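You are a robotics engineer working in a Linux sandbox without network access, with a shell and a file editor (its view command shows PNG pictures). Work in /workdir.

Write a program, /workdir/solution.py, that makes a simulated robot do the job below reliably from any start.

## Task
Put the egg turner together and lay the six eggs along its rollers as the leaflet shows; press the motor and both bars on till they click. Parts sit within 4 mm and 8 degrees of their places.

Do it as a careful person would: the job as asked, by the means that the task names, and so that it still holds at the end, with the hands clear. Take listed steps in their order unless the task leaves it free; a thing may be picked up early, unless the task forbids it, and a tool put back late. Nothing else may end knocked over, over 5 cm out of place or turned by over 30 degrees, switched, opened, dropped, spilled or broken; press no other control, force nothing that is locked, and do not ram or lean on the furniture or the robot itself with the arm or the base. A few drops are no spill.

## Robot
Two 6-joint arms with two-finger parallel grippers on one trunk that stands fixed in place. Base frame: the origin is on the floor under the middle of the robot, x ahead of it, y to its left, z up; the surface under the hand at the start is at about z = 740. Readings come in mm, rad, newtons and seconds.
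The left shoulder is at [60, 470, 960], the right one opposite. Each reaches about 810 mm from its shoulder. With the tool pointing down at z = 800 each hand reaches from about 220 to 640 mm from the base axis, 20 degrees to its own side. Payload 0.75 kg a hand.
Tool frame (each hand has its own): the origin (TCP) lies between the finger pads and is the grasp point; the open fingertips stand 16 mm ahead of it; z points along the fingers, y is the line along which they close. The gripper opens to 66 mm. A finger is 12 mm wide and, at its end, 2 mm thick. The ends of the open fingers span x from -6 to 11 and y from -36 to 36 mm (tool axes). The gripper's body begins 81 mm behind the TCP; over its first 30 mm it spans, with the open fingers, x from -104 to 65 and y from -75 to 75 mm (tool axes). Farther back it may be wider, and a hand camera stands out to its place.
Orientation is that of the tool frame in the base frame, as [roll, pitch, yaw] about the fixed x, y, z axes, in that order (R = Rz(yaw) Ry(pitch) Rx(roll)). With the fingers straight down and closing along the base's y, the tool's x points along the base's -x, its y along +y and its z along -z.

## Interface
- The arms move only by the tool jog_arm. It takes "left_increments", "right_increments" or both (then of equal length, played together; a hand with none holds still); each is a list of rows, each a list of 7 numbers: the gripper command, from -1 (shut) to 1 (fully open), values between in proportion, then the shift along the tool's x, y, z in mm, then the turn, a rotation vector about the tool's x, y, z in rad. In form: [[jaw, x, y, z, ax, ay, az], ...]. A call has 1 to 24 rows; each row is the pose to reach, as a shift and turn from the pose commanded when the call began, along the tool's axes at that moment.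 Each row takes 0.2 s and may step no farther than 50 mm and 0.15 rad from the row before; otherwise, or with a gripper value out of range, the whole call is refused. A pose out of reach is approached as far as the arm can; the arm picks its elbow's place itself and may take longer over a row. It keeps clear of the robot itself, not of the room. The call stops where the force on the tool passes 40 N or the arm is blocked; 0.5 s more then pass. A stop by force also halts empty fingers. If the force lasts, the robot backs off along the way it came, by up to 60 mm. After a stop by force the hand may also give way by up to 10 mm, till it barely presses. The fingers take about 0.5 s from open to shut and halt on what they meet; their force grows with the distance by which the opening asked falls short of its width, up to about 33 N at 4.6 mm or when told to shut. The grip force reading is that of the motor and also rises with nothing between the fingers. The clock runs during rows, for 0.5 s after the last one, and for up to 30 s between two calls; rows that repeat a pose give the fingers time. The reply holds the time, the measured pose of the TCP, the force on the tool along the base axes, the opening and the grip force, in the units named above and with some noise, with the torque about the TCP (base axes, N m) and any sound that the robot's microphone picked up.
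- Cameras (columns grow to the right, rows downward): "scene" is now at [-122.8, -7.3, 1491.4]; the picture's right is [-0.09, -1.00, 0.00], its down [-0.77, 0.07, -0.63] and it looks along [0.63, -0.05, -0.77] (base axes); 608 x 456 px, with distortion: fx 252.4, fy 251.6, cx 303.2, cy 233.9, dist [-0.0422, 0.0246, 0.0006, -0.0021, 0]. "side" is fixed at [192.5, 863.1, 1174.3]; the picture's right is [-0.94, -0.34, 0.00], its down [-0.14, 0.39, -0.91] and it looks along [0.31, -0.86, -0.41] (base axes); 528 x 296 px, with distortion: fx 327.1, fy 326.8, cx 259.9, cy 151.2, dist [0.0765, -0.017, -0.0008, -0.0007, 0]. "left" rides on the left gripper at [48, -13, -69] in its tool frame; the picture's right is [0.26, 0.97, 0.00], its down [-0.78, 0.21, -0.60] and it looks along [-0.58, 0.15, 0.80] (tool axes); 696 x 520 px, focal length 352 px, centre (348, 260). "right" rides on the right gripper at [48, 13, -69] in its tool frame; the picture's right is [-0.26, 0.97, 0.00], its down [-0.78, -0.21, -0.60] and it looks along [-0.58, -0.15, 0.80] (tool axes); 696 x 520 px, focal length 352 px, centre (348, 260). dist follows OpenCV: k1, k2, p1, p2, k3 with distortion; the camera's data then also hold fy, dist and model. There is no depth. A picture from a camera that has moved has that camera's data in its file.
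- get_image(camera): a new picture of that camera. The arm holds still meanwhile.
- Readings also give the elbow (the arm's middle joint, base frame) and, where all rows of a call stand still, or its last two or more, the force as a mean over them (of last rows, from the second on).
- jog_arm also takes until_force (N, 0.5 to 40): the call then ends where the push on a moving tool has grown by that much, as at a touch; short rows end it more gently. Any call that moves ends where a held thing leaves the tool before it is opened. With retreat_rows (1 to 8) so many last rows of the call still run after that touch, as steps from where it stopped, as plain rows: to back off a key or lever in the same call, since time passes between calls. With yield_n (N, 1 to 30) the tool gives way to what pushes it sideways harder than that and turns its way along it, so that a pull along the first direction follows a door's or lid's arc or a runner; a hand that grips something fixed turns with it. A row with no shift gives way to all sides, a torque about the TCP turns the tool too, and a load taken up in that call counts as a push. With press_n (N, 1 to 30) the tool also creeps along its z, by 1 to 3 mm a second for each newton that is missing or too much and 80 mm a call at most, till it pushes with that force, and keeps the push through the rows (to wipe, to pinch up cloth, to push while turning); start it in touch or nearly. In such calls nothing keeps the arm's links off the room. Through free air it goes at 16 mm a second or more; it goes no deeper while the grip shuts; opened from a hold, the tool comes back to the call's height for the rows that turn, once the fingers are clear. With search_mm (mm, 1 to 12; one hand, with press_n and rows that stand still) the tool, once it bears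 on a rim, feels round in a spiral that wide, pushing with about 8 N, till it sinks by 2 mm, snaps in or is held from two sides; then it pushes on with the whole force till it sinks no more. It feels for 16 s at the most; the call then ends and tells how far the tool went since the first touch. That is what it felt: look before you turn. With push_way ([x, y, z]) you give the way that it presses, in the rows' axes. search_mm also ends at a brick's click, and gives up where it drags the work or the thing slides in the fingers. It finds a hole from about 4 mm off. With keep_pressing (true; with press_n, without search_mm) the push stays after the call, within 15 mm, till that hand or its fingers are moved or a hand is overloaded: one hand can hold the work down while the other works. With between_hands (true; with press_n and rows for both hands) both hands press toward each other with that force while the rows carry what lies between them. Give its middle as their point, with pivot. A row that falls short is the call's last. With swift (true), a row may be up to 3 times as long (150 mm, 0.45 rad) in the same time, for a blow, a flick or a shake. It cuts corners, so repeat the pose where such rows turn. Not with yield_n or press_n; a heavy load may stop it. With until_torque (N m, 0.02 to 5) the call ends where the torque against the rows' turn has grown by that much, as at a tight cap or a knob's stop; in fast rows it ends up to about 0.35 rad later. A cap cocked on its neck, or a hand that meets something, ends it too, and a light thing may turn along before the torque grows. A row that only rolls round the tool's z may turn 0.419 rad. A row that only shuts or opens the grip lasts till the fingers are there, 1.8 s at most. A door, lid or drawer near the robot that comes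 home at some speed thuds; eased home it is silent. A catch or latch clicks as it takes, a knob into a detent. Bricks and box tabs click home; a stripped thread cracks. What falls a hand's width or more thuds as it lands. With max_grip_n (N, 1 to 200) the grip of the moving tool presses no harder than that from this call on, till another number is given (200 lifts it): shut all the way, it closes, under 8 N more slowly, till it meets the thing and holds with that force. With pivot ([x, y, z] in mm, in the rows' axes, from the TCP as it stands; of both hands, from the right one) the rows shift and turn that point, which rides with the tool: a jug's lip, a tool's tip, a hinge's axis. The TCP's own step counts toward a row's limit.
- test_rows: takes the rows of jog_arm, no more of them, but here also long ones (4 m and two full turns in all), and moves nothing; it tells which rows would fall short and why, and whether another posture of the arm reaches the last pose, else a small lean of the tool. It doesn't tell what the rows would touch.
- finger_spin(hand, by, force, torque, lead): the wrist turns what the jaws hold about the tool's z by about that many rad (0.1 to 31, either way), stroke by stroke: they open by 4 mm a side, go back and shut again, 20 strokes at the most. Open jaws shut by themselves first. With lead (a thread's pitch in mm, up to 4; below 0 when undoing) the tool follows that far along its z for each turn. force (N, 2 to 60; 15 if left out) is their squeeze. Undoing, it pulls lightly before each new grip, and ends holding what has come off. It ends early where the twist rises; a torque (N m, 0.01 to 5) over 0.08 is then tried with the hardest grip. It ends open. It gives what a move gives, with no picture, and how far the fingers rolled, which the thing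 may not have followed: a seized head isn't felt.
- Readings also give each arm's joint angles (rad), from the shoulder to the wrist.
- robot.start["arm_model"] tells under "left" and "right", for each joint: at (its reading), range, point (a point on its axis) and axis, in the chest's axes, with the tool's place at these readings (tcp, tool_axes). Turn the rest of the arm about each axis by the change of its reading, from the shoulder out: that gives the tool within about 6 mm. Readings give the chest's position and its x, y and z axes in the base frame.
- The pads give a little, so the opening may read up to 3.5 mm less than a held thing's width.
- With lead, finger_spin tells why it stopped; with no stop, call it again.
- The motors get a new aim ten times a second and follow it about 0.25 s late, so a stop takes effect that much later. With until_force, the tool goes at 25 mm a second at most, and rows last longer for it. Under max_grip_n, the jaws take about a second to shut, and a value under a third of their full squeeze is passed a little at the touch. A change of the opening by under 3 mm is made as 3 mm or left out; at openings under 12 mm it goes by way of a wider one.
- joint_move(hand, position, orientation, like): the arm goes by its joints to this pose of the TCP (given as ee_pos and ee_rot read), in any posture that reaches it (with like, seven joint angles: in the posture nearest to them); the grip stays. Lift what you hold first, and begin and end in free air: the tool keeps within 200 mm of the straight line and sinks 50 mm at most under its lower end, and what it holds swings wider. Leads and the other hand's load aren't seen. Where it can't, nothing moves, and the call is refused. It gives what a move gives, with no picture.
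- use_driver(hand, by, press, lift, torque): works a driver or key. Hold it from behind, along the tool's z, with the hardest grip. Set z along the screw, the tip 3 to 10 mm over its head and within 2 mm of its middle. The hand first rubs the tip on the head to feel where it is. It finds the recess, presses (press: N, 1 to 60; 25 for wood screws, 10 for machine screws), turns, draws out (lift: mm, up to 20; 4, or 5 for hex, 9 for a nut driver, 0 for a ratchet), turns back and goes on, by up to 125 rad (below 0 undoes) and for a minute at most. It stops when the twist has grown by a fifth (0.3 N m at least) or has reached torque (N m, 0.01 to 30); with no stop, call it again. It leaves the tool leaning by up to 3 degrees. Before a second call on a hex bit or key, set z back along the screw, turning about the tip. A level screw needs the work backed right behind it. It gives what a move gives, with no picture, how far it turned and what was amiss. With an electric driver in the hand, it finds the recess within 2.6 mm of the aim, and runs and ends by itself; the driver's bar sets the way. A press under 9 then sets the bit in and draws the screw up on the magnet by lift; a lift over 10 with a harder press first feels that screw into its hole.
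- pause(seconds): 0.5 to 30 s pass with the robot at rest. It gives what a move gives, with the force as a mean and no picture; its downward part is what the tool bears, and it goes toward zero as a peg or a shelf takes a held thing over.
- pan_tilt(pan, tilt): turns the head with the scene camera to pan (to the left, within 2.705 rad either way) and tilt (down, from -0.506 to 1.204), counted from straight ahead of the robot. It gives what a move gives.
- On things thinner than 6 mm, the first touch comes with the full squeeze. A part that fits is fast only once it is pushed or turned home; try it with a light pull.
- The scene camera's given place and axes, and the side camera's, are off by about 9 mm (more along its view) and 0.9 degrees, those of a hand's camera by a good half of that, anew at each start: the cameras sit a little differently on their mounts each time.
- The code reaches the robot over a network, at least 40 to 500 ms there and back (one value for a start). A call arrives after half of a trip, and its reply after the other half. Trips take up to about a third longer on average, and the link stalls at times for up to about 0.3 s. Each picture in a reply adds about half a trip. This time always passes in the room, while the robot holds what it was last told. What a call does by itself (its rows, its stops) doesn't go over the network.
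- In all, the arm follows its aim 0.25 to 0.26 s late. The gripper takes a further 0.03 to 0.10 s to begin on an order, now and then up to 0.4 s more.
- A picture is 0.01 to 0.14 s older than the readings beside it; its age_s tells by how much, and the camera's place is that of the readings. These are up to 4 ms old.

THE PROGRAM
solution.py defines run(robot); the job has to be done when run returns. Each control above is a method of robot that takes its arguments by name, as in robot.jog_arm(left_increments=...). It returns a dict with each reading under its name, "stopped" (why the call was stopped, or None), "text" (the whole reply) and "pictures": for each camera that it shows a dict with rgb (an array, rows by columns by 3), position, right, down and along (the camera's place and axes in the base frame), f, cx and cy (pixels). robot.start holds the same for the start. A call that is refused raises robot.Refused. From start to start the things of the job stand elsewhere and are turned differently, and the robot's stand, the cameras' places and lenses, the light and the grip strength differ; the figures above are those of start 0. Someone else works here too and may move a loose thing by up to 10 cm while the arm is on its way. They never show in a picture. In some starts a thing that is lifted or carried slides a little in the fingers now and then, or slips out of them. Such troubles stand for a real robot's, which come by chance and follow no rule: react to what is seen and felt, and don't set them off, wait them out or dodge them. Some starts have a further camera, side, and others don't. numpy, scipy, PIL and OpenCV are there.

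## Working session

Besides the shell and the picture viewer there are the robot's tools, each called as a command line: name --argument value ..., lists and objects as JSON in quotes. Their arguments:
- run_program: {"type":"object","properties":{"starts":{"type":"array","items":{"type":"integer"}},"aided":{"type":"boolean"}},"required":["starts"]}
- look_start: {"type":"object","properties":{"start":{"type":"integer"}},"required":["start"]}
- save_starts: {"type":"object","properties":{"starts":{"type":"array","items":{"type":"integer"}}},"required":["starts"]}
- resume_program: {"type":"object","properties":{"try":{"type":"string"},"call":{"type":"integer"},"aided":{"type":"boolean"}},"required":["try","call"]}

Start 0 reads:
t: 0.0
left_ee_pos: [359.1, 214.3, 1049.3]
left_ee_rot: [3.135, -0.011, 3.14]
left_ft_force: [0.5, 0.5, 0.1]
left_ft_torque: [-0.03, 0.0, 0.03]
left_grip_width: 66.1
left_grasp_force: 0.1
left_joint angles: [0.707, 0.124, 0.0, 1.45, 0.002, 1.58, 0.705]
left_elbow: [133.1, 407.0, 1250.0]
right_ee_pos: [342.2, -89.0, 977.5]
right_ee_rot: [-3.131, -0.007, -3.14]
right_ft_force: [-0.1, -0.5, -1.0]
right_ft_torque: [-0.03, -0.03, -0.02]
right_grip_width: 66.1
right_grasp_force: 0.0
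right_joint angles: [0.934, 0.428, 0.0, 1.248, 0.0, 1.48, 0.932]
right_elbow: [166.0, -327.0, 1207.9]
chest position: [0.1, -0.2, 959.8]
chest axes: [[1.0, 0.0, 0.0], [0.0, 1.0, 0.0], [0.0, 0.0, 1.0]]
head pan, tilt: [-0.087, 0.883]
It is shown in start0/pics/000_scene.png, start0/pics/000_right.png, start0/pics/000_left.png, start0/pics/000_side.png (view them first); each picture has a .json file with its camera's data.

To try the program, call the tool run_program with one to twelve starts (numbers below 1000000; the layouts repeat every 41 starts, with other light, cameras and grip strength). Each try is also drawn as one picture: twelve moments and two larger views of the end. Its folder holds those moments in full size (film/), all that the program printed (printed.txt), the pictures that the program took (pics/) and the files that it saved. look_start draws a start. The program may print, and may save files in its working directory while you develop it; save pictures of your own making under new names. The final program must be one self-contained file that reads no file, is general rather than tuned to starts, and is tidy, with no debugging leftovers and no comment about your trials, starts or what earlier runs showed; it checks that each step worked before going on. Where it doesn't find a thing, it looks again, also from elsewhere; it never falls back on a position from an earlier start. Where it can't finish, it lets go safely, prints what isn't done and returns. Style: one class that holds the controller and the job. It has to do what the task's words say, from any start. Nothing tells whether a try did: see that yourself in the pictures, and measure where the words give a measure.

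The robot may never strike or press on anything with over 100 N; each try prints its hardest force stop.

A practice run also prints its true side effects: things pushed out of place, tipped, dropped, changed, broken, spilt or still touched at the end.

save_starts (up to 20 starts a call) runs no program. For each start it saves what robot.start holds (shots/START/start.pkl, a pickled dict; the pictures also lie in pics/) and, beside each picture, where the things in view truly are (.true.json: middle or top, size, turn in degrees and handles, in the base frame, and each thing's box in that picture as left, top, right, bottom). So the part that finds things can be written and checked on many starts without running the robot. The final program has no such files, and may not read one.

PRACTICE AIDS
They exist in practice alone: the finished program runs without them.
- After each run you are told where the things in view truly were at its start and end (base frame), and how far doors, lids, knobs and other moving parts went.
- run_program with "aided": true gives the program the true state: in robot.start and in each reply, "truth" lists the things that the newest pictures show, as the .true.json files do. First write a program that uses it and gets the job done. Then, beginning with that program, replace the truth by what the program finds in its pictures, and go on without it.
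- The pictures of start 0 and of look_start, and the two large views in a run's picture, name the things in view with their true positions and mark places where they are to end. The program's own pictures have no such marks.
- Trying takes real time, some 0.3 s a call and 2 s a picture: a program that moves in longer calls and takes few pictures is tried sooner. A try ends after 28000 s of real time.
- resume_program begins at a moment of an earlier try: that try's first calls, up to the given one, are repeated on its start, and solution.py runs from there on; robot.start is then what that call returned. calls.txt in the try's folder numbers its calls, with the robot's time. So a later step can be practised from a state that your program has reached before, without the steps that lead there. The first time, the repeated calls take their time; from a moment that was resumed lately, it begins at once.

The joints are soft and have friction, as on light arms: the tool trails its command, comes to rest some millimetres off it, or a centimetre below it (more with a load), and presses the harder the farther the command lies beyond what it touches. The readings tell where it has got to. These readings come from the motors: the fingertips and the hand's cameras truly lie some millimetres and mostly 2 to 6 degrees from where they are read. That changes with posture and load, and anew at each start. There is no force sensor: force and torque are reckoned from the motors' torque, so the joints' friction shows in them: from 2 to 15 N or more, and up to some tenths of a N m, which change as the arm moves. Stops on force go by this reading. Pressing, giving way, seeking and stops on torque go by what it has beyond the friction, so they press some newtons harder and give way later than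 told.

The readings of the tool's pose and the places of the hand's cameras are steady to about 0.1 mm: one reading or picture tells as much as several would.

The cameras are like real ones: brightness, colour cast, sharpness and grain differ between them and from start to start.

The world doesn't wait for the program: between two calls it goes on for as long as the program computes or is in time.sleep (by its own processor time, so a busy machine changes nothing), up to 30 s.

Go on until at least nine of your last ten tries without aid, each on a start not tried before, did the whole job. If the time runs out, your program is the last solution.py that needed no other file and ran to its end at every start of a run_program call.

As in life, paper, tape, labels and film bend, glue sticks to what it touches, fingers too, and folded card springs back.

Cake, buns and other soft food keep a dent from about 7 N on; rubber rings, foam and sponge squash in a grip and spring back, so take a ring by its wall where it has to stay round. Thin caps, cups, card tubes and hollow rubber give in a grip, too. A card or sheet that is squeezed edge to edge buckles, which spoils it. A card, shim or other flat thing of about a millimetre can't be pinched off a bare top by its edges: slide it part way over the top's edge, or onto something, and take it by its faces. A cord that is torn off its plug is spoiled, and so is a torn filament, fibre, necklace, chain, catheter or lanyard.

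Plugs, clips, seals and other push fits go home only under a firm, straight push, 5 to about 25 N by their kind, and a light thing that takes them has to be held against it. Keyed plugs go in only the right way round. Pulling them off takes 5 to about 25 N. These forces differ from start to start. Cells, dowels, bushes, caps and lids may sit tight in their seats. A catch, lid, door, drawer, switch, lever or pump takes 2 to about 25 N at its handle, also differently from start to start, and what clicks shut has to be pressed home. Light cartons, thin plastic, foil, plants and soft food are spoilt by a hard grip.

```bash
cd /workdir; ls -laR . | head -50; cat start0/pics/*.json
```

```text
.:
total 16
drwxr-xr-x  4 agent agent 4096 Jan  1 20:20 .
drwxr-xr-x 22 root  root  4096 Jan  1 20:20 ..
drwxr-xr-x  2 agent agent 4096 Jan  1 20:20 pics
drwxr-xr-x  3 agent agent 4096 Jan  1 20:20 start0

./pics:
total 8
drwxr-xr-x 2 agent agent 4096 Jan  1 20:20 .
drwxr-xr-x 4 agent agent 4096 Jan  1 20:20 ..

./start0:
total 12
drwxr-xr-x 3 agent agent 4096 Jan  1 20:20 .
drwxr-xr-x 4 agent agent 4096 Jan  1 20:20 ..
drwxr-xr-x 2 agent agent 4096 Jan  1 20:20 pics

./start0/pics:
total 1588
drwxr-xr-x 2 agent agent   4096 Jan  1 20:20 .
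drwxr-xr-x 3 agent agent   4096 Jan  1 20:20 ..
-rw-r--r-- 1 agent agent    194 Jan  1  1970 000_left.json
-rw-r--r-- 1 agent agent 433118 Jan  1  1970 000_left.png
-rw-r--r-- 1 agent agent    198 Jan  1  1970 000_right.json
-rw-r--r-- 1 agent agent 454694 Jan  1  1970 000_right.png
-rw-r--r-- 1 agent agent    276 Jan  1  1970 000_scene.json
-rw-r--r-- 1 agent agent 415162 Jan  1  1970 000_scene.png
-rw-r--r-- 1 agent agent    274 Jan  1  1970 000_side.json
-rw-r--r-- 1 agent agent 289583 Jan  1  1970 000_side.png
{"position": [310.5, 201.1, 1119.6], "right": [-0.2548, 0.9669, 0.0096], "down": [0.7821, 0.2003, 0.59], "along": [0.5687, 0.1578, -0.8073], "f": 352.0, "cx": 348.0, "cy": 260.0, "age_s": 0.045}{"position": [294.5, -75.0, 1047.6], "right": [0.2548, 0.9669, -0.0127], "down": [0.7802, -0.1979, 0.5934], "along": [0.5713, -0.1612, -0.8048], "f": 352.0, "cx": 348.0, "cy": 260.0, "age_s": 0.034}{"position": [-122.8, -7.3, 1491.4], "right": [-0.0863, -0.9963, 0.0], "down": [-0.7703, 0.0667, -0.6342], "along": [0.6319, -0.0548, -0.7731], "f": 252.4, "cx": 303.2, "cy": 233.9, "fy": 251.6, "dist": [-0.0422, 0.0246, 0.0006, -0.0021, 0], "model": "radial", "age_s": 0.041}{"position": [192.5, 863.1, 1174.3], "right": [-0.94, -0.3412, 0.0], "down": [-0.1409, 0.3882, -0.9108], "along": [0.3108, -0.8561, -0.4129], "f": 327.1, "cx": 259.9, "cy": 151.2, "fy": 326.8, "dist": [0.0765, -0.017, -0.0008, -0.0007, 0], "model": "radial", "age_s": 0.047}
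```

View /workdir/start0/pics/000_scene.png

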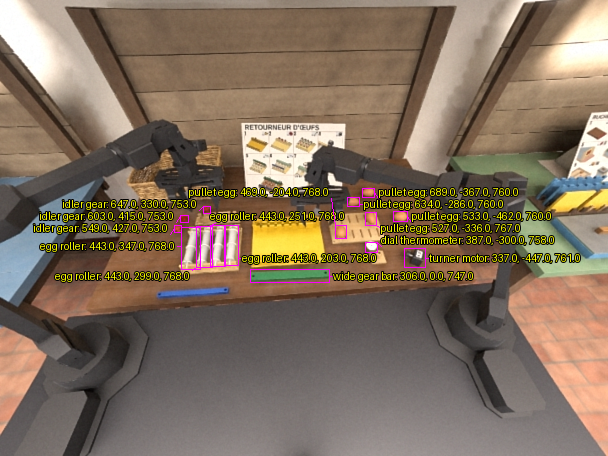

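View /workdir/start0/pics/000_right.png

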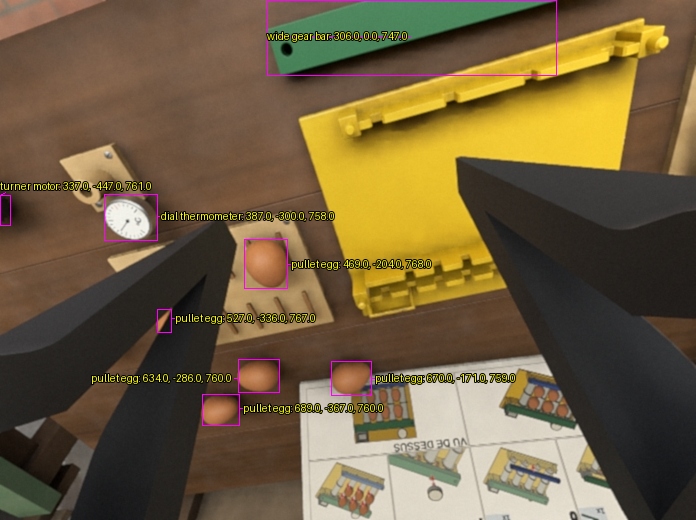

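View /workdir/start0/pics/000_left.png

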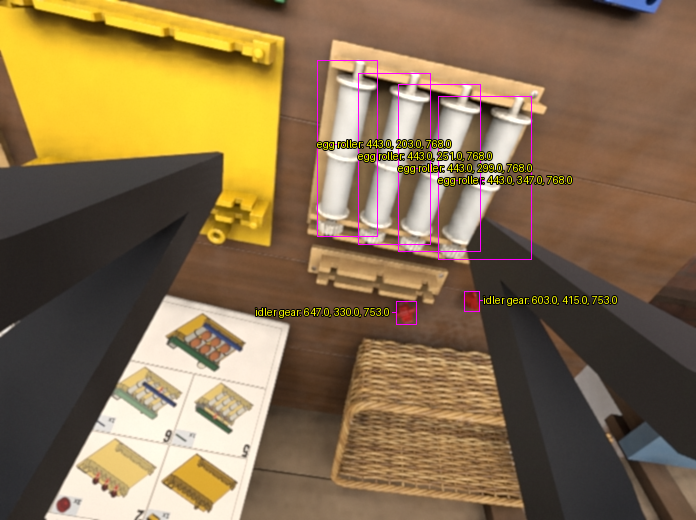

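View /workdir/start0/pics/000_side.png

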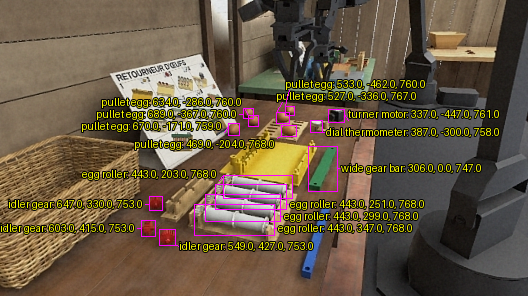

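save_starts --starts '[0,1,2,3,4,5,6,7,8,9,10,11,12,13,14,15,16,17,18,19]'

```text
shots/0: start.pkl, pics/000_scene.true.json, pics/000_right.true.json, pics/000_left.true.json, pics/000_side.true.json
shots/1: start.pkl, pics/000_scene.true.json, pics/000_right.true.json, pics/000_left.true.json, pics/000_side.true.json
shots/2: start.pkl, pics/000_scene.true.json, pics/000_right.true.json, pics/000_left.true.json, pics/000_side.true.json
shots/3: start.pkl, pics/000_scene.true.json, pics/000_right.true.json, pics/000_left.true.json, pics/000_side.true.json
shots/4: start.pkl, pics/000_scene.true.json, pics/000_right.true.json, pics/000_left.true.json, pics/000_side.true.json
shots/5: start.pkl, pics/000_scene.true.json, pics/000_right.true.json, pics/000_left.true.json, pics/000_side.true.json
shots/6: start.pkl, pics/000_scene.true.json, pics/000_right.true.json, pics/000_left.true.json, pics/000_side.true.json
shots/7: start.pkl, pics/000_scene.true.json, pics/000_right.true.json, pics/000_left.true.json, pics/000_side.true.json
shots/8: start.pkl, pics/000_scene.true.json, pics/000_right.true.json, pics/000_left.true.json, pics/000_side.true.json
shots/9: start.pkl, pics/000_scene.true.json, pics/000_right.true.json, pics/000_left.true.json, pics/000_side.true.json
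shots/10: start.pkl, pics/000_scene.true.json, pics/000_right.true.json, pics/000_left.true.json, pics/000_side.true.json
shots/11: start.pkl, pics/000_scene.true.json, pics/000_right.true.json, pics/000_left.true.json, pics/000_side.true.json
shots/12: start.pkl, pics/000_scene.true.json, pics/000_right.true.json, pics/000_left.true.json, pics/000_side.true.json
shots/13: start.pkl, pics/000_scene.true.json, pics/000_right.true.json, pics/000_left.true.json, pics/000_side.true.json
shots/14: start.pkl, pics/000_scene.true.json, pics/000_right.true.json, pics/000_left.true.json, pics/000_side.true.json
shots/15: start.pkl, pics/000_scene.true.json, pics/000_right.true.json, pics/000_left.true.json, pics/000_side.true.json
shots/16: start.pkl, pics/000_scene.true.json, pics/000_right.true.json, pics/000_left.true.json, pics/000_side.true.json
shots/17: start.pkl, pics/000_scene.true.json, pics/000_right.true.json, pics/000_left.true.json, pics/000_side.true.json
shots/18: start.pkl, pics/000_scene.true.json, pics/000_right.true.json, pics/000_left.true.json, pics/000_side.true.json
shots/19: start.pkl, pics/000_scene.true.json, pics/000_right.true.json, pics/000_left.true.json, pics/000_side.true.json
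```

```bash
cd /workdir; nproc; free -g; python3 -V; python3 -c "import cv2, scipy, numpy; print(cv2.__version__, scipy.__version__, numpy.__version__)"; pip list 2>/dev/null; which gcc g++ cc
```

```text
2
               total        used        free      shared  buff/cache   available
Mem:               3           0           3           0           0           3
Swap:              0           0           0
Python 3.13.15
4.12.0 1.16.1 2.3.5which: no gcc in (/usr/local/sbin:/usr/local/bin:/usr/sbin:/usr/bin:/sbin:/bin)
which: no g++ in (/usr/local/sbin:/usr/local/bin:/usr/sbin:/usr/bin:/sbin:/bin)
which: no cc in (/usr/local/sbin:/usr/local/bin:/usr/sbin:/usr/bin:/sbin:/bin)
```

```bash
cd /workdir; ls shots/0 shots/0/pics; cat shots/0/pics/000_scene.true.json; echo; python3 -c "
import pickle
d=pickle.load(open('shots/0/start.pkl','rb'))
for k,v in d.items():
    if k=='pictures':
        for c,p in v.items(): print(c,{a:(b.shape if a=='rgb' else b) for a,b in p.items()})
    else: print(k,':',v)
"
```

```text
shots/0:
pics
start.pkl

shots/0/pics:
000_left.json
000_left.png
000_left.true.json
000_right.json
000_right.png
000_right.true.json
000_scene.json
000_scene.png
000_scene.true.json
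000_side.json
000_side.png
000_side.true.json
{"time_s": 0.0, "things": [{"name": "egg roller", "centre": [443.0, 347.0, 768.0], "size": [36.0, 180.0, 36.0], "yaw": -90.0, "tilt": 8, "foot_top_z": [748.0, 788.0], "box": [181, 227, 200, 269]}, {"name": "egg roller", "centre": [443.0, 299.0, 768.0], "size": [36.0, 180.0, 36.0], "yaw": -90.0, "tilt": 8, "foot_top_z": [748.0, 788.0], "box": [196, 226, 212, 267]}, {"name": "egg roller", "centre": [443.0, 251.0, 768.0], "size": [36.0, 180.0, 36.0], "yaw": -90.0, "tilt": 8, "foot_top_z": [748.0, 788.0], "box": [210, 225, 225, 266]}, {"name": "egg roller", "centre": [443.0, 203.0, 768.0], "size": [36.0, 180.0, 36.0], "yaw": -90.0, "tilt": 8, "foot_top_z": [748.0, 788.0], "box": [224, 225, 238, 265]}, {"name": "idler gear", "centre": [647.0, 330.0, 753.0], "size": [27.0, 27.0, 27.0], "yaw": 36.0, "tilt": 0, "foot_top_z": [740.0, 767.0], "box": [203, 206, 210, 213]}, {"name": "idler gear", "centre": [549.0, 427.0, 753.0], "size": [27.0, 27.0, 27.0], "yaw": 37.0, "tilt": 0, "foot_top_z": [740.0, 767.0], "box": [174, 225, 181, 232]}, {"name": "idler gear", "centre": [603.0, 415.0, 753.0], "size": [27.0, 27.0, 27.0], "yaw": -67.0, "tilt": 0, "foot_top_z": [740.0, 767.0], "box": [180, 215, 188, 222]}, {"name": "dial thermometer", "centre": [387.0, -300.0, 758.0], "size": [40.0, 40.0, 37.0], "yaw": 163.0, "tilt": 0, "foot_top_z": [740.0, 777.0], "box": [365, 242, 377, 252]}, {"name": "pullet egg", "centre": [469.0, -204.0, 768.0], "size": [39.0, 53.0, 39.0], "yaw": -90.0, "tilt": 0, "foot_top_z": [748.0, 787.0], "box": [335, 225, 346, 238]}, {"name": "pullet egg", "centre": [634.0, -286.0, 760.0], "size": [39.0, 53.0, 39.0], "yaw": 170.0, "tilt": 0, "foot_top_z": [740.0, 779.0], "box": [347, 197, 359, 206]}, {"name": "pullet egg", "centre":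 [527.0, -336.0, 767.0], "size": [39.0, 53.0, 39.0], "yaw": 108.0, "tilt": 16, "foot_top_z": [739.0, 795.0], "box": [365, 212, 376, 225]}, {"name": "pullet egg", "centre": [689.0, -367.0, 760.0], "size": [39.0, 53.0, 39.0], "yaw": 3.0, "tilt": 0, "foot_top_z": [740.0, 779.0], "box": [362, 188, 374, 197]}, {"name": "pullet egg", "centre": [670.0, -171.0, 759.0], "size": [39.0, 53.0, 39.0], "yaw": 152.0, "tilt": 112, "foot_top_z": [728.0, 790.0]}, {"name": "pullet egg", "centre": [533.0, -462.0, 760.0], "size": [39.0, 53.0, 39.0], "yaw": -1.0, "tilt": 0, "foot_top_z": [740.0, 779.0], "box": [393, 211, 407, 221]}, {"name": "turner motor", "centre": [337.0, -447.0, 761.0], "size": [44.0, 56.0, 42.0], "yaw": 148.0, "tilt": 0, "foot_top_z": [740.0, 782.0], "box": [404, 248, 425, 267]}, {"name": "wide gear bar", "centre": [306.0, 0.0, 747.0], "size": [264.0, 30.0, 15.0], "yaw": -92.0, "tilt": 0, "foot_top_z": [740.0, 755.0], "box": [250, 269, 329, 282]}]}
stopped : None
text : t: 0.0
left_ee_pos: [359.1, 214.3, 1049.3]
left_ee_rot: [3.135, -0.011, 3.14]
left_ft_force: [0.5, 0.5, 0.1]
left_ft_torque: [-0.03, 0.0, 0.03]
left_grip_width: 66.1
left_grasp_force: 0.1
left_joint angles: [0.707, 0.124, 0.0, 1.45, 0.002, 1.58, 0.705]
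left_elbow: [133.1, 407.0, 1250.0]
right_ee_pos: [342.2, -89.0, 977.5]
right_ee_rot: [-3.131, -0.007, -3.14]
right_ft_force: [-0.1, -0.5, -1.0]
right_ft_torque: [-0.03, -0.03, -0.02]
right_grip_width: 66.1
right_grasp_force: 0.0
right_joint angles: [0.934, 0.428, 0.0, 1.248, 0.0, 1.48, 0.932]
right_elbow: [166.0, -327.0, 1207.9]
chest position: [0.1, -0.2, 959.8]
chest axes: [[1.0, 0.0, 0.0], [0.0, 1.0, 0.0], [0.0, 0.0, 1.0]]
head pan, tilt: [-0.087, 0.883]
t : 0.0
left_ee_pos : [359.1, 214.3, 1049.3]
left_ee_rot : [3.135, -0.011, 3.14]
left_ft_force : [0.5, 0.5, 0.1]
left_ft_torque : [-0.03, 0.0, 0.03]
left_grip_width : 66.1
left_grasp_force : 0.1
left_joint angles : [0.707, 0.124, 0.0, 1.45, 0.002, 1.58, 0.705]
left_elbow : [133.1, 407.0, 1250.0]
right_ee_pos : [342.2, -89.0, 977.5]
right_ee_rot : [-3.131, -0.007, -3.14]
right_ft_force : [-0.1, -0.5, -1.0]
right_ft_torque : [-0.03, -0.03, -0.02]
right_grip_width : 66.1
right_grasp_force : 0.0
right_joint angles : [0.934, 0.428, 0.0, 1.248, 0.0, 1.48, 0.932]
right_elbow : [166.0, -327.0, 1207.9]
chest position : [0.1, -0.2, 959.8]
chest axes : [[1.0, 0.0, 0.0], [0.0, 1.0, 0.0], [0.0, 0.0, 1.0]]
head pan, tilt : [-0.087, 0.883]
scene {'position': array([-122.8,   -7.3, 1491.4]), 'right': array([-0.0863, -0.9963,  0.    ]), 'down': array([-0.7703,  0.0667, -0.6342]), 'along': array([ 0.6319, -0.0548, -0.7731]), 'f': 252.4, 'cx': 303.2, 'cy': 233.9, 'fy': 251.6, 'dist': array([-0.0422,  0.0246,  0.0006, -0.0021,  0.    ]), 'model': 'radial', 'age_s': 0.041, 'rgb': (456, 608, 3)}
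right {'position': array([ 294.5,  -75. , 1047.6]), 'right': array([ 0.2548,  0.9669, -0.0127]), 'down': array([ 0.7802, -0.1979,  0.5934]), 'along': array([ 0.5713, -0.1612, -0.8048]), 'f': 352.0, 'cx': 348.0, 'cy': 260.0, 'age_s': 0.034, 'rgb': (520, 696, 3)}
left {'position': array([ 310.5,  201.1, 1119.6]), 'right': array([-0.2548,  0.9669,  0.0096]), 'down': array([0.7821, 0.2003, 0.59  ]), 'along': array([ 0.5687,  0.1578, -0.8073]), 'f': 352.0, 'cx': 348.0, 'cy': 260.0, 'age_s': 0.045, 'rgb': (520, 696, 3)}
side {'position': array([ 192.5,  863.1, 1174.3]), 'right': array([-0.94  , -0.3412,  0.    ]), 'down': array([-0.1409,  0.3882, -0.9108]), 'along': array([ 0.3108, -0.8561, -0.4129]), 'f': 327.1, 'cx': 259.9, 'cy': 151.2, 'fy': 326.8, 'dist': array([ 0.0765, -0.017 , -0.0008, -0.0007,  0.    ]), 'model': 'radial', 'age_s': 0.047, 'rgb': (296, 528, 3)}
arm_model : {'left': {'at': [0.70703, 0.12427, 0.0, 1.45107, 0.00087, 1.57917, 0.70511], 'range': [[-3.05433, 3.05433], [-1.81514, 1.22173], [0.0, 0.0], [0.03491, 3.10669], [-3.05433, 3.05433], [-1.8326, 2.19911], [-3.05433, 3.05433]], 'point': [[60.0, 470.0, -48.0], [60.0, 470.0, 0.0], [60.0, 470.0, 0.0], [133.2, 407.5, 290.3], [285.3, 277.6, 289.4], [361.3, 212.6, 288.9], [360.2, 213.4, 184.2]], 'axis': [[0.0, 0.0, -1.0], [0.6495, 0.7603, 0.0], [0.0, 0.0, 0.0], [0.6495, 0.7603, 0.0], [-0.7603, 0.6495, 0.0046], [0.6495, 0.7603, -0.0009], [0.0105, -0.0077, 0.9999]], 'slides': [False, False, False, False, False, False, False], 'tcp': [359.3, 214.1, 89.2], 'tool_axes': [[-1.0, 0.001, 0.0097], [0.0011, 1.0, 0.0077], [-0.0097, 0.0077, -0.9999]]}, 'right': {'at': [0.9334, 0.42708, 0.0, 1.24774, -0.00052, 1.47969, 0.93131], 'range': [[-3.05433, 3.05433], [-1.81514, 1.22173], [0.0, 0.0], [0.03491, 3.10669], [-3.05433, 3.05433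], [-1.8326, 2.19911], [-3.05433, 3.05433]], 'point': [[60.0, -470.0, -48.0], [60.0, -470.0, 0.0], [60.0, -470.0, 0.0], [166.2, -326.6, 248.4], [284.6, -166.7, 227.6], [343.8, -86.8, 217.2], [343.0, -87.9, 112.5]], 'axis': [[0.0, 0.0, 1.0], [-0.8036, 0.5951, 0.0], [0.0, 0.0, 0.0], [-0.8036, 0.5951, 0.0], [0.5919, 0.7993, -0.1038], [-0.8037, 0.5951, -0.0005], [-0.0073, -0.0107, -0.9999]], 'slides': [False, False, False, False, False, False, False], 'tcp': [342.4, -88.9, 17.5], 'tool_axes': [[-1.0, -0.0014, 0.0065], [-0.0014, 0.9999, -0.0107], [-0.0065, -0.0107, -0.9999]]}}
```

```bash
cd /workdir; mkdir -p v; python3 -c "
from PIL import Image
import os
ims=[Image.open(f'shots/{i}/pics/000_scene.png') for i in range(20)]
print([i.size for i in ims])
W=Image.new('RGB',(3*608,2*456))
for k in range(4):
    W=Image.new('RGB',(3*608,2*456))
    for j in range(6):
        if k*6+j<20: W.paste(ims[k*6+j],((j%3)*608,(j//3)*456))
    W.save(f'v/scenes{k}.png')
"
python3 -c "
import json,glob
for i in range(20):
    seen={}
    for f in sorted(glob.glob(f'/workdir/shots/{i}/pics/*.true.json')):
        for t in json.load(open(f))['things']:
            seen[(t['name'],tuple(t['centre']))]=t
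    print('---',i, len(glob.glob(f'/workdir/shots/{i}/pics/*.true.json')))
    for k,t in sorted(seen.items()): print('  ',t['name'],t['centre'],t['size'],t['yaw'],t['tilt'],t['foot_top_z'],{a:b for a,b in t.items() if a not in ('name','centre','size','yaw','tilt','foot_top_z','box')})
" | head -130
```

```text
[(608, 456), (608, 456), (608, 456), (608, 456), (608, 456), (608, 456), (608, 456), (608, 456), (608, 456), (608, 456), (608, 456), (608, 456), (608, 456), (608, 456), (608, 456), (608, 456), (608, 456), (608, 456), (608, 456), (608, 456)]
--- 0 4
   dial thermometer [387.0, -300.0, 758.0] [40.0, 40.0, 37.0] 163.0 0 [740.0, 777.0] {}
   egg roller [443.0, 203.0, 768.0] [36.0, 180.0, 36.0] -90.0 8 [748.0, 788.0] {}
   egg roller [443.0, 251.0, 768.0] [36.0, 180.0, 36.0] -90.0 8 [748.0, 788.0] {}
   egg roller [443.0, 299.0, 768.0] [36.0, 180.0, 36.0] -90.0 8 [748.0, 788.0] {}
   egg roller [443.0, 347.0, 768.0] [36.0, 180.0, 36.0] -90.0 8 [748.0, 788.0] {}
   idler gear [549.0, 427.0, 753.0] [27.0, 27.0, 27.0] 37.0 0 [740.0, 767.0] {}
   idler gear [603.0, 415.0, 753.0] [27.0, 27.0, 27.0] -67.0 0 [740.0, 767.0] {}
   idler gear [647.0, 330.0, 753.0] [27.0, 27.0, 27.0] 36.0 0 [740.0, 767.0] {}
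   pullet egg [469.0, -204.0, 768.0] [39.0, 53.0, 39.0] -90.0 0 [748.0, 787.0] {}
   pullet egg [527.0, -336.0, 767.0] [39.0, 53.0, 39.0] 108.0 16 [739.0, 795.0] {}
   pullet egg [533.0, -462.0, 760.0] [39.0, 53.0, 39.0] -1.0 0 [740.0, 779.0] {}
   pullet egg [634.0, -286.0, 760.0] [39.0, 53.0, 39.0] 170.0 0 [740.0, 779.0] {}
   pullet egg [670.0, -171.0, 759.0] [39.0, 53.0, 39.0] 152.0 112 [728.0, 790.0] {}
   pullet egg [689.0, -367.0, 760.0] [39.0, 53.0, 39.0] 3.0 0 [740.0, 779.0] {}
   turner motor [337.0, -447.0, 761.0] [44.0, 56.0, 42.0] 148.0 0 [740.0, 782.0] {}
   wide gear bar [306.0, 0.0, 747.0] [264.0, 30.0, 15.0] -92.0 0 [740.0, 755.0] {}
--- 1 4
   dial thermometer [384.0, -377.0, 758.0] [40.0, 40.0, 37.0] -51.0 0 [740.0, 777.0] {}
   egg roller [443.0, 52.0, 768.0] [36.0, 180.0, 36.0] -90.0 8 [748.0, 788.0] {}
   egg roller [443.0, 101.0, 768.0] [36.0, 180.0, 36.0] -90.0 8 [748.0, 788.0] {}
   egg roller [443.0, 148.0, 768.0] [36.0, 180.0, 36.0] -90.0 8 [748.0, 788.0] {}
   egg roller [443.0, 197.0, 768.0] [36.0, 180.0, 36.0] -90.0 8 [748.0, 788.0] {}
   idler gear [344.0, 256.0, 753.0] [27.0, 27.0, 27.0] 14.0 0 [740.0, 767.0] {}
   idler gear [394.0, 276.0, 753.0] [27.0, 27.0, 27.0] 40.0 0 [740.0, 767.0] {}
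   idler gear [655.0, 84.0, 753.0] [27.0, 27.0, 27.0] -90.0 0 [740.0, 767.0] {}
   pullet egg [290.0, -391.0, 760.0] [39.0, 53.0, 39.0] -75.0 0 [740.0, 779.0] {}
   pullet egg [327.0, -556.0, 760.0] [39.0, 53.0, 39.0] -61.0 0 [740.0, 779.0] {}
   pullet egg [578.0, -342.0, 768.0] [39.0, 53.0, 39.0] -173.0 0 [748.0, 787.0] {}
   pullet egg [613.0, -432.0, 759.0] [39.0, 53.0, 39.0] -10.0 112 [728.0, 790.0] {}
   pullet egg [633.0, -118.0, 760.0] [39.0, 53.0, 39.0] 64.0 0 [740.0, 779.0] {}
   pullet egg [645.0, -343.0, 760.0] [39.0, 53.0, 39.0] 176.0 0 [740.0, 779.0] {}
   turner motor [413.0, -610.0, 761.0] [44.0, 56.0, 42.0] -73.0 0 [740.0, 782.0] {}
   wide gear bar [308.0, -176.0, 747.0] [264.0, 30.0, 15.0] -86.0 0 [740.0, 755.0] {}
--- 2 4
   dial thermometer [485.0, -336.0, 766.0] [40.0, 40.0, 37.0] 165.0 0 [748.0, 785.0] {}
   egg roller [443.0, 202.0, 768.0] [36.0, 180.0, 36.0] -90.0 8 [748.0, 788.0] {}
   egg roller [443.0, 251.0, 768.0] [36.0, 180.0, 36.0] -90.0 8 [748.0, 788.0] {}
   egg roller [443.0, 298.0, 768.0] [36.0, 180.0, 36.0] -90.0 8 [748.0, 788.0] {}
   egg roller [488.0, 473.0, 758.0] [36.0, 180.0, 36.0] 62.0 0 [740.0, 776.0] {}
   idler gear [580.0, 412.0, 752.0] [27.0, 27.0, 27.0] 75.0 57 [730.0, 775.0] {}
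   idler gear [622.0, 167.0, 753.0] [27.0, 27.0, 27.0] -127.0 0 [740.0, 767.0] {}
   idler gear [624.0, 87.0, 753.0] [27.0, 27.0, 27.0] -116.0 0 [740.0, 767.0] {}
   pullet egg [375.0, -399.0, 760.0] [39.0, 53.0, 39.0] 82.0 0 [740.0, 779.0] {}
   pullet egg [463.0, -402.0, 760.0] [39.0, 53.0, 39.0] 98.0 0 [740.0, 779.0] {}
   pullet egg [482.0, -483.0, 760.0] [39.0, 53.0, 39.0] 156.0 0 [740.0, 779.0] {}
   pullet egg [497.0, -207.0, 767.0] [39.0, 53.0, 39.0] -140.0 26 [736.0, 798.0] {}
   pullet egg [652.0, -112.0, 760.0] [39.0, 53.0, 39.0] 155.0 0 [740.0, 779.0] {}
   pullet egg [694.0, -351.0, 760.0] [39.0, 53.0, 39.0] 76.0 0 [740.0, 779.0] {}
   turner motor [332.0, -231.0, 761.0] [44.0, 56.0, 42.0] 42.0 0 [740.0, 782.0] {}
   wide gear bar [294.0, 11.0, 747.0] [264.0, 30.0, 15.0] -91.0 0 [740.0, 755.0] {}
--- 3 4
   dial thermometer [394.0, -271.0, 758.0] [40.0, 40.0, 37.0] 0.0 0 [740.0, 777.0] {}
   egg roller [443.0, 102.0, 768.0] [36.0, 180.0, 36.0] -90.0 8 [748.0, 788.0] {}
   egg roller [443.0, 151.0, 768.0] [36.0, 180.0, 36.0] -90.0 8 [748.0, 788.0] {}
   egg roller [443.0, 198.0, 768.0] [36.0, 180.0, 36.0] -90.0 8 [748.0, 788.0] {}
   egg roller [443.0, 247.0, 768.0] [36.0, 180.0, 36.0] -90.0 8 [748.0, 788.0] {}
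   idler gear [471.0, 338.0, 753.0] [27.0, 27.0, 27.0] -160.0 0 [740.0, 767.0] {}
   idler gear [591.0, 59.0, 752.0] [27.0, 27.0, 27.0] -14.0 49 [732.0, 773.0] {}
   idler gear [653.0, 287.0, 753.0] [27.0, 27.0, 27.0] -168.0 0 [740.0, 767.0] {}
   pullet egg [414.0, -427.0, 760.0] [39.0, 53.0, 39.0] -162.0 0 [740.0, 779.0] {}
   pullet egg [432.0, -527.0, 760.0] [39.0, 53.0, 39.0] 52.0 0 [740.0, 779.0] {}
   pullet egg [468.0, -304.0, 768.0] [39.0, 53.0, 39.0] -90.0 0 [748.0, 787.0] {}
   pullet egg [638.0, -480.0, 760.0] [39.0, 53.0, 39.0] 139.0 0 [740.0, 779.0] {}
   pullet egg [652.0, -189.0, 760.0] [39.0, 53.0, 39.0] 23.0 0 [740.0, 779.0] {}
   pullet egg [665.0, -281.0, 760.0] [39.0, 53.0, 39.0] 105.0 0 [740.0, 779.0] {}
   turner motor [691.0, -390.0, 761.0] [44.0, 56.0, 42.0] 8.0 0 [740.0, 782.0] {}
   wide gear bar [291.0, -126.0, 747.0] [264.0, 30.0, 15.0] -95.0 0 [740.0, 755.0] {}
--- 4 4
   dial thermometer [293.0, -450.0, 758.0] [40.0, 40.0, 37.0] 57.0 0 [740.0, 777.0] {}
   egg roller [443.0, 103.0, 768.0] [36.0, 180.0, 36.0] -90.0 8 [748.0, 788.0] {}
   egg roller [443.0, 151.0, 768.0] [36.0, 180.0, 36.0] -90.0 8 [748.0, 788.0] {}
   egg roller [443.0, 199.0, 768.0] [36.0, 180.0, 36.0] -90.0 8 [748.0, 788.0] {}
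   egg roller [444.0, 371.0, 758.0] [36.0, 180.0, 36.0] 5.0 0 [740.0, 776.0] {}
   idler gear [583.0, 316.0, 753.0] [27.0, 27.0, 27.0] -179.0 0 [740.0, 767.0] {}
   idler gear [624.0, -19.0, 753.0] [27.0, 27.0, 27.0] 44.0 0 [740.0, 767.0] {}
   idler gear [647.0, 141.0, 753.0] [27.0, 27.0, 27.0] 17.0 0 [740.0, 767.0] {}
   pullet egg [316.0, -357.0, 760.0] [39.0, 53.0, 39.0] 28.0 0 [740.0, 779.0] {}
   pullet egg [475.0, -550.0, 760.0] [39.0, 53.0, 39.0] -81.0 0 [740.0, 779.0] {}
   pullet egg [547.0, -370.0, 768.0] [39.0, 53.0, 39.0] -90.0 0 [748.0, 787.0] {}
   pullet egg [635.0, -272.0, 760.0] [39.0, 53.0, 39.0] 148.0 0 [740.0, 779.0] {}
   pullet egg [637.0, -192.0, 760.0] [39.0, 53.0, 39.0] 76.0 0 [740.0, 779.0] {}
   pullet egg [769.0, -382.0, 760.0] [39.0, 53.0, 39.0] -14.0 0 [740.0, 779.0] {}
   turner motor [410.0, -279.0, 762.0] [44.0, 56.0, 42.0] 86.0 2 [740.0, 784.0] {}
   wide gear bar [288.0, -103.0, 747.0] [264.0, 30.0, 15.0] -89.0 0 [740.0, 755.0] {}
--- 5 4
   dial thermometer [505.0, -328.0, 766.0] [40.0, 40.0, 37.0] -137.0 0 [748.0, 785.0] {}
   egg roller [443.0, 202.0, 768.0] [36.0, 180.0, 36.0] -90.0 8 [748.0, 788.0] {}
   egg roller [443.0, 251.0, 768.0] [36.0, 180.0, 36.0] -90.0 8 [748.0, 788.0] {}
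   egg roller [443.0, 298.0, 768.0] [36.0, 180.0, 36.0] -90.0 8 [748.0, 788.0] {}
   egg roller [443.0, 347.0, 768.0] [36.0, 180.0, 36.0] -90.0 8 [748.0, 788.0] {}
   idler gear [598.0, 417.0, 753.0] [27.0, 27.0, 27.0] 5.0 0 [740.0, 767.0] {}
   idler gear [635.0, 189.0, 753.0] [27.0, 27.0, 27.0] -67.0 0 [740.0, 767.0] {}
   idler gear [646.0, 356.0, 753.0] [27.0, 27.0, 27.0] -168.0 0 [740.0, 767.0] {}
   pullet egg [297.0, -401.0, 760.0] [39.0, 53.0, 39.0] 84.0 0 [740.0, 779.0] {}
   pullet egg [356.0, -252.0, 759.0] [39.0, 53.0, 39.0] 165.0 119 [727.0, 792.0] {}
   pullet egg [383.0, -447.0, 760.0] [39.0, 53.0, 39.0] 49.0 0 [740.0, 779.0] {}
   pullet egg [506.0, -249.0, 768.0] [39.0, 53.0, 39.0] 118.0 0 [748.0, 787.0] {}
   pullet egg [596.0, -407.0, 760.0] [39.0, 53.0, 39.0] 139.0 0 [740.0, 779.0] {}
   pullet egg [632.0, -211.0, 759.0] [39.0, 53.0, 39.0] 156.0 166 [733.0, 784.0] {}
   turner motor [311.0, -251.0, 761.0] [44.0, 56.0, 42.0] 18.0 0 [740.0, 782.0] {}
   wide gear bar [278.0, 11.0, 747.0] [264.0, 30.0, 15.0] -87.0 0 [740.0, 755.0] {}
--- 6 4
   dial thermometer [638.0, -488.0, 758.0] [40.0, 40.0, 37.0] -140.0 0 [740.0, 777.0] {}
   egg roller [443.0, 102.0, 768.0] [36.0, 180.0, 36.0] -90.0 8 [748.0, 788.0] {}
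   egg roller [443.0, 151.0, 768.0] [36.0, 180.0, 36.0] -90.0 8 [748.0, 788.0] {}
   egg roller [443.0, 247.0, 768.0] [36.0, 180.0, 36.0] -90.0 8 [748.0, 788.0] {}
   egg roller [468.0, 353.0, 758.0] [36.0, 180.0, 36.0] 95.0 0 [740.0, 776.0] {}
   idler gear [612.0, 55.0, 753.0] [27.0, 27.0, 27.0] -177.0 0 [740.0, 767.0] {}
   idler gear [622.0, -148.0, 753.0] [27.0, 27.0, 27.0] 166.0 0 [740.0, 767.0] {}
   idler gear [629.0, 269.0, 753.0] [27.0, 27.0, 27.0] 58.0 0 [740.0, 767.0] {}
   pullet egg [350.0, -506.0, 760.0] [39.0, 53.0, 39.0] -140.0 0 [740.0, 779.0] {}
   pullet egg [382.0, -470.0, 759.0] [39.0, 53.0, 39.0] 33.0 154 [728.0, 790.0] {}
   pullet egg [430.0, -494.0, 760.0] [39.0, 53.0, 39.0] 92.0 0 [740.0, 779.0] {}
   pullet egg [498.0, -327.0, 768.0] [39.0, 53.0, 39.0] 91.0 3 [747.0, 789.0] {}
   pullet egg [618.0, -297.0, 760.0] [39.0, 53.0, 39.0] -80.0 0 [740.0, 779.0] {}
   pullet egg [621.0, -214.0, 760.0] [39.0, 53.0, 39.0] 1.0 0 [740.0, 779.0] {}
   turner motor [525.0, -504.0, 761.0] [44.0, 56.0, 42.0] -154.0 0 [740.0, 782.0] {}
   wide gear bar [313.0, -187.0, 747.0] [264.0, 30.0, 15.0] 91.0 0 [740.0, 755.0] {}
--- 7 4
   dial thermometer [394.0, -87.0, 758.0] [40.0, 40.0, 37.0] 14.0 0 [740.0, 777.0] {}
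   egg roller [443.0, 302.0, 768.0] [36.0, 180.0, 36.0] -90.0 8 [748.0, 788.0] {}
   egg roller [443.0, 351.0, 768.0] [36.0, 180.0, 36.0] -90.0 8 [748.0, 788.0] {}
   egg roller [443.0, 398.0, 768.0] [36.0, 180.0, 36.0] -90.0 8 [748.0, 788.0] {}
   egg roller [443.0, 447.0, 768.0] [36.0, 180.0, 36.0] -90.0 8 [748.0, 788.0] {}
   idler gear [315.0, 237.0, 752.0] [27.0, 27.0, 27.0] 149.0 97 [732.0, 773.0] {}
   idler gear [620.0, 484.0, 752.0] [27.0, 27.0, 27.0] 103.0 112 [730.0, 775.0] {}
   idler gear [644.0, 181.0, 753.0] [27.0, 27.0, 27.0] -65.0 0 [740.0, 767.0] {}
   pullet egg [308.0, -94.0, 760.0] [39.0, 53.0, 39.0] -12.0 0 [740.0, 779.0] {}
   pullet egg [416.0, -236.0, 761.0] [39.0, 53.0, 39.0] -90.0 13 [736.0, 786.0] {}Traceback (most recent call last):
  File "<string>", line 9, in <module>
    for k,t in sorted(seen.items()): print('  ',t['name'],t['centre'],t['size'],t['yaw'],t['tilt'],t['foot_top_z'],{a:b for a,b in t.items() if a not in ('name','centre','size','yaw','tilt','foot_top_z','box')})
                                     ~~~~~^^^^^^^^^^^^^^^^^^^^^^^^^^^^^^^^^^^^^^^^^^^^^^^^^^^^^^^^^^^^^^^^^^^^^^^^^^^^^^^^^^^^^^^^^^^^^^^^^^^^^^^^^^^^^^^^^^^^^^^^^^^^^^^^^^^^^^^^^^^^^^^^^^^^^^^^^^^^^^^^^^^^^^^^^
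BrokenPipeError: [Errno 32] Broken pipe
```

View /workdir/v/scenes0.png

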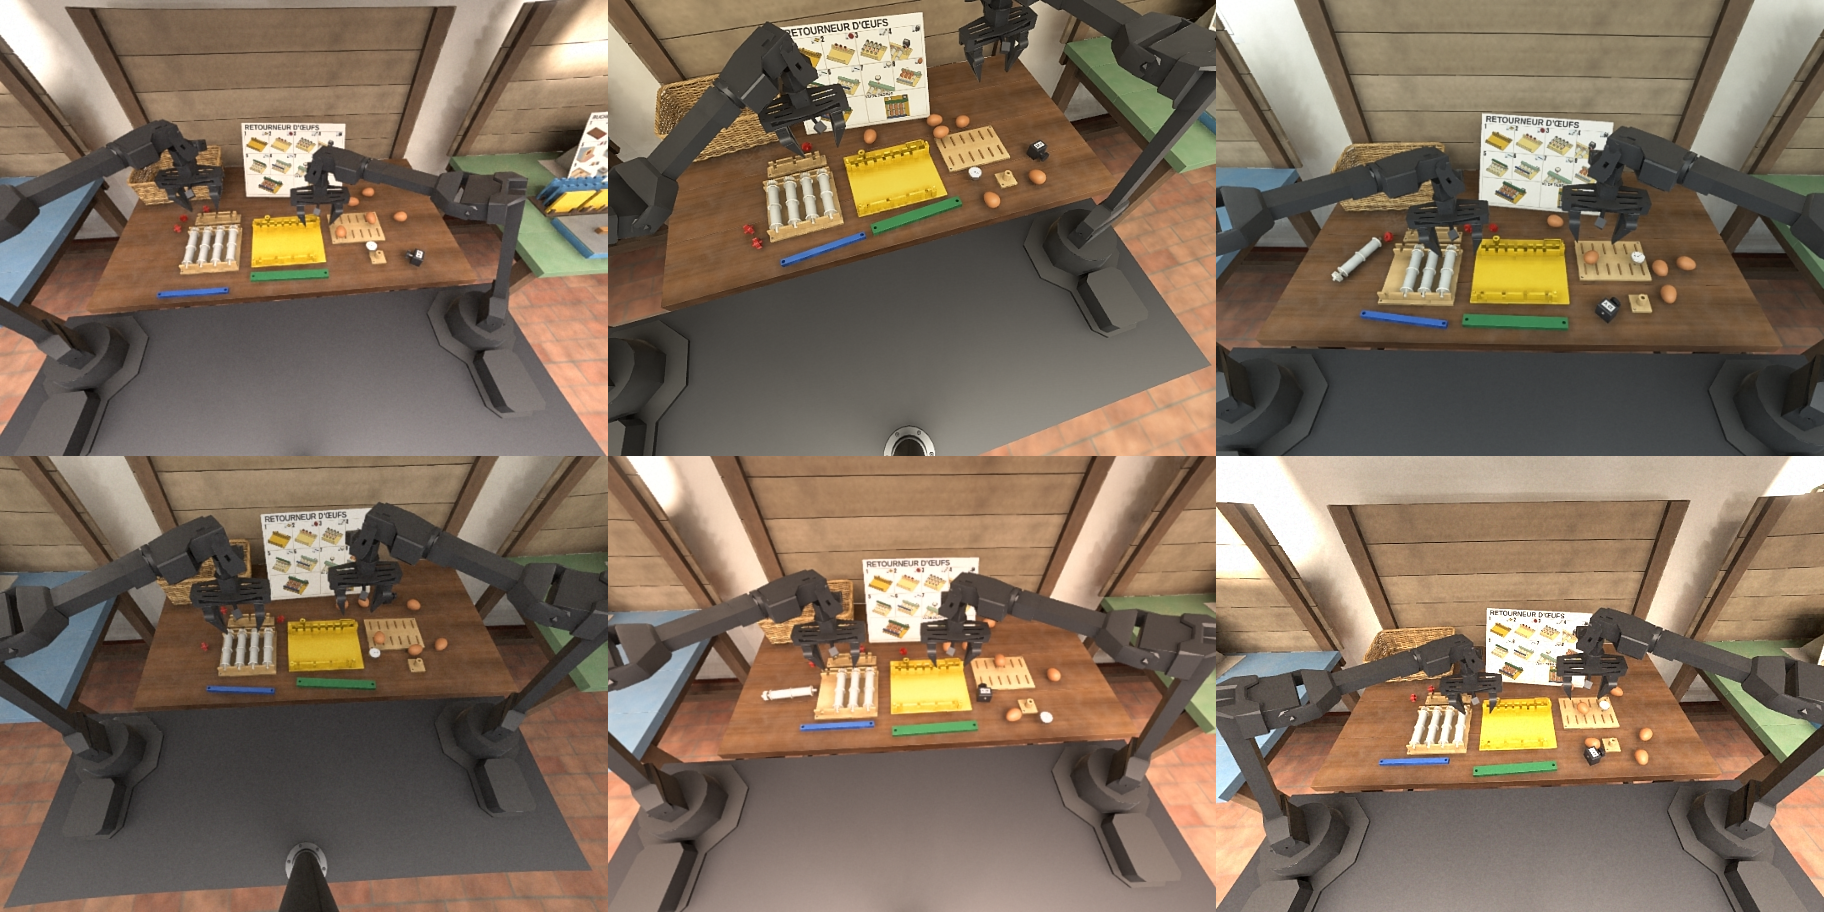

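save_starts --starts '[20,21,22,23,24,25,26,27,28,29,30,31,32,33,34,35,36,37,38,39]'

```text
shots/20: start.pkl, pics/000_scene.true.json, pics/000_right.true.json, pics/000_left.true.json, pics/000_side.true.json
shots/21: start.pkl, pics/000_scene.true.json, pics/000_right.true.json, pics/000_left.true.json, pics/000_side.true.json
shots/22: start.pkl, pics/000_scene.true.json, pics/000_right.true.json, pics/000_left.true.json, pics/000_side.true.json
shots/23: start.pkl, pics/000_scene.true.json, pics/000_right.true.json, pics/000_left.true.json, pics/000_side.true.json
shots/24: start.pkl, pics/000_scene.true.json, pics/000_right.true.json, pics/000_left.true.json, pics/000_side.true.json
shots/25: start.pkl, pics/000_scene.true.json, pics/000_right.true.json, pics/000_left.true.json, pics/000_side.true.json
shots/26: start.pkl, pics/000_scene.true.json, pics/000_right.true.json, pics/000_left.true.json, pics/000_side.true.json
shots/27: start.pkl, pics/000_scene.true.json, pics/000_right.true.json, pics/000_left.true.json, pics/000_side.true.json
shots/28: start.pkl, pics/000_scene.true.json, pics/000_right.true.json, pics/000_left.true.json, pics/000_side.true.json
shots/29: start.pkl, pics/000_scene.true.json, pics/000_right.true.json, pics/000_left.true.json, pics/000_side.true.json
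shots/30: start.pkl, pics/000_scene.true.json, pics/000_right.true.json, pics/000_left.true.json, pics/000_side.true.json
shots/31: start.pkl, pics/000_scene.true.json, pics/000_right.true.json, pics/000_left.true.json, pics/000_side.true.json
shots/32: start.pkl, pics/000_scene.true.json, pics/000_right.true.json, pics/000_left.true.json, pics/000_side.true.json
shots/33: start.pkl, pics/000_scene.true.json, pics/000_right.true.json, pics/000_left.true.json, pics/000_side.true.json
shots/34: start.pkl, pics/000_scene.true.json, pics/000_right.true.json, pics/000_left.true.json, pics/000_side.true.json
shots/35: start.pkl, pics/000_scene.true.json, pics/000_right.true.json, pics/000_left.true.json, pics/000_side.true.json
shots/36: start.pkl, pics/000_scene.true.json, pics/000_right.true.json, pics/000_left.true.json, pics/000_side.true.json
shots/37: start.pkl, pics/000_scene.true.json, pics/000_right.true.json, pics/000_left.true.json, pics/000_side.true.json
shots/38: start.pkl, pics/000_scene.true.json, pics/000_right.true.json, pics/000_left.true.json, pics/000_side.true.json
shots/39: start.pkl, pics/000_scene.true.json, pics/000_right.true.json, pics/000_left.true.json, pics/000_side.true.json
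```

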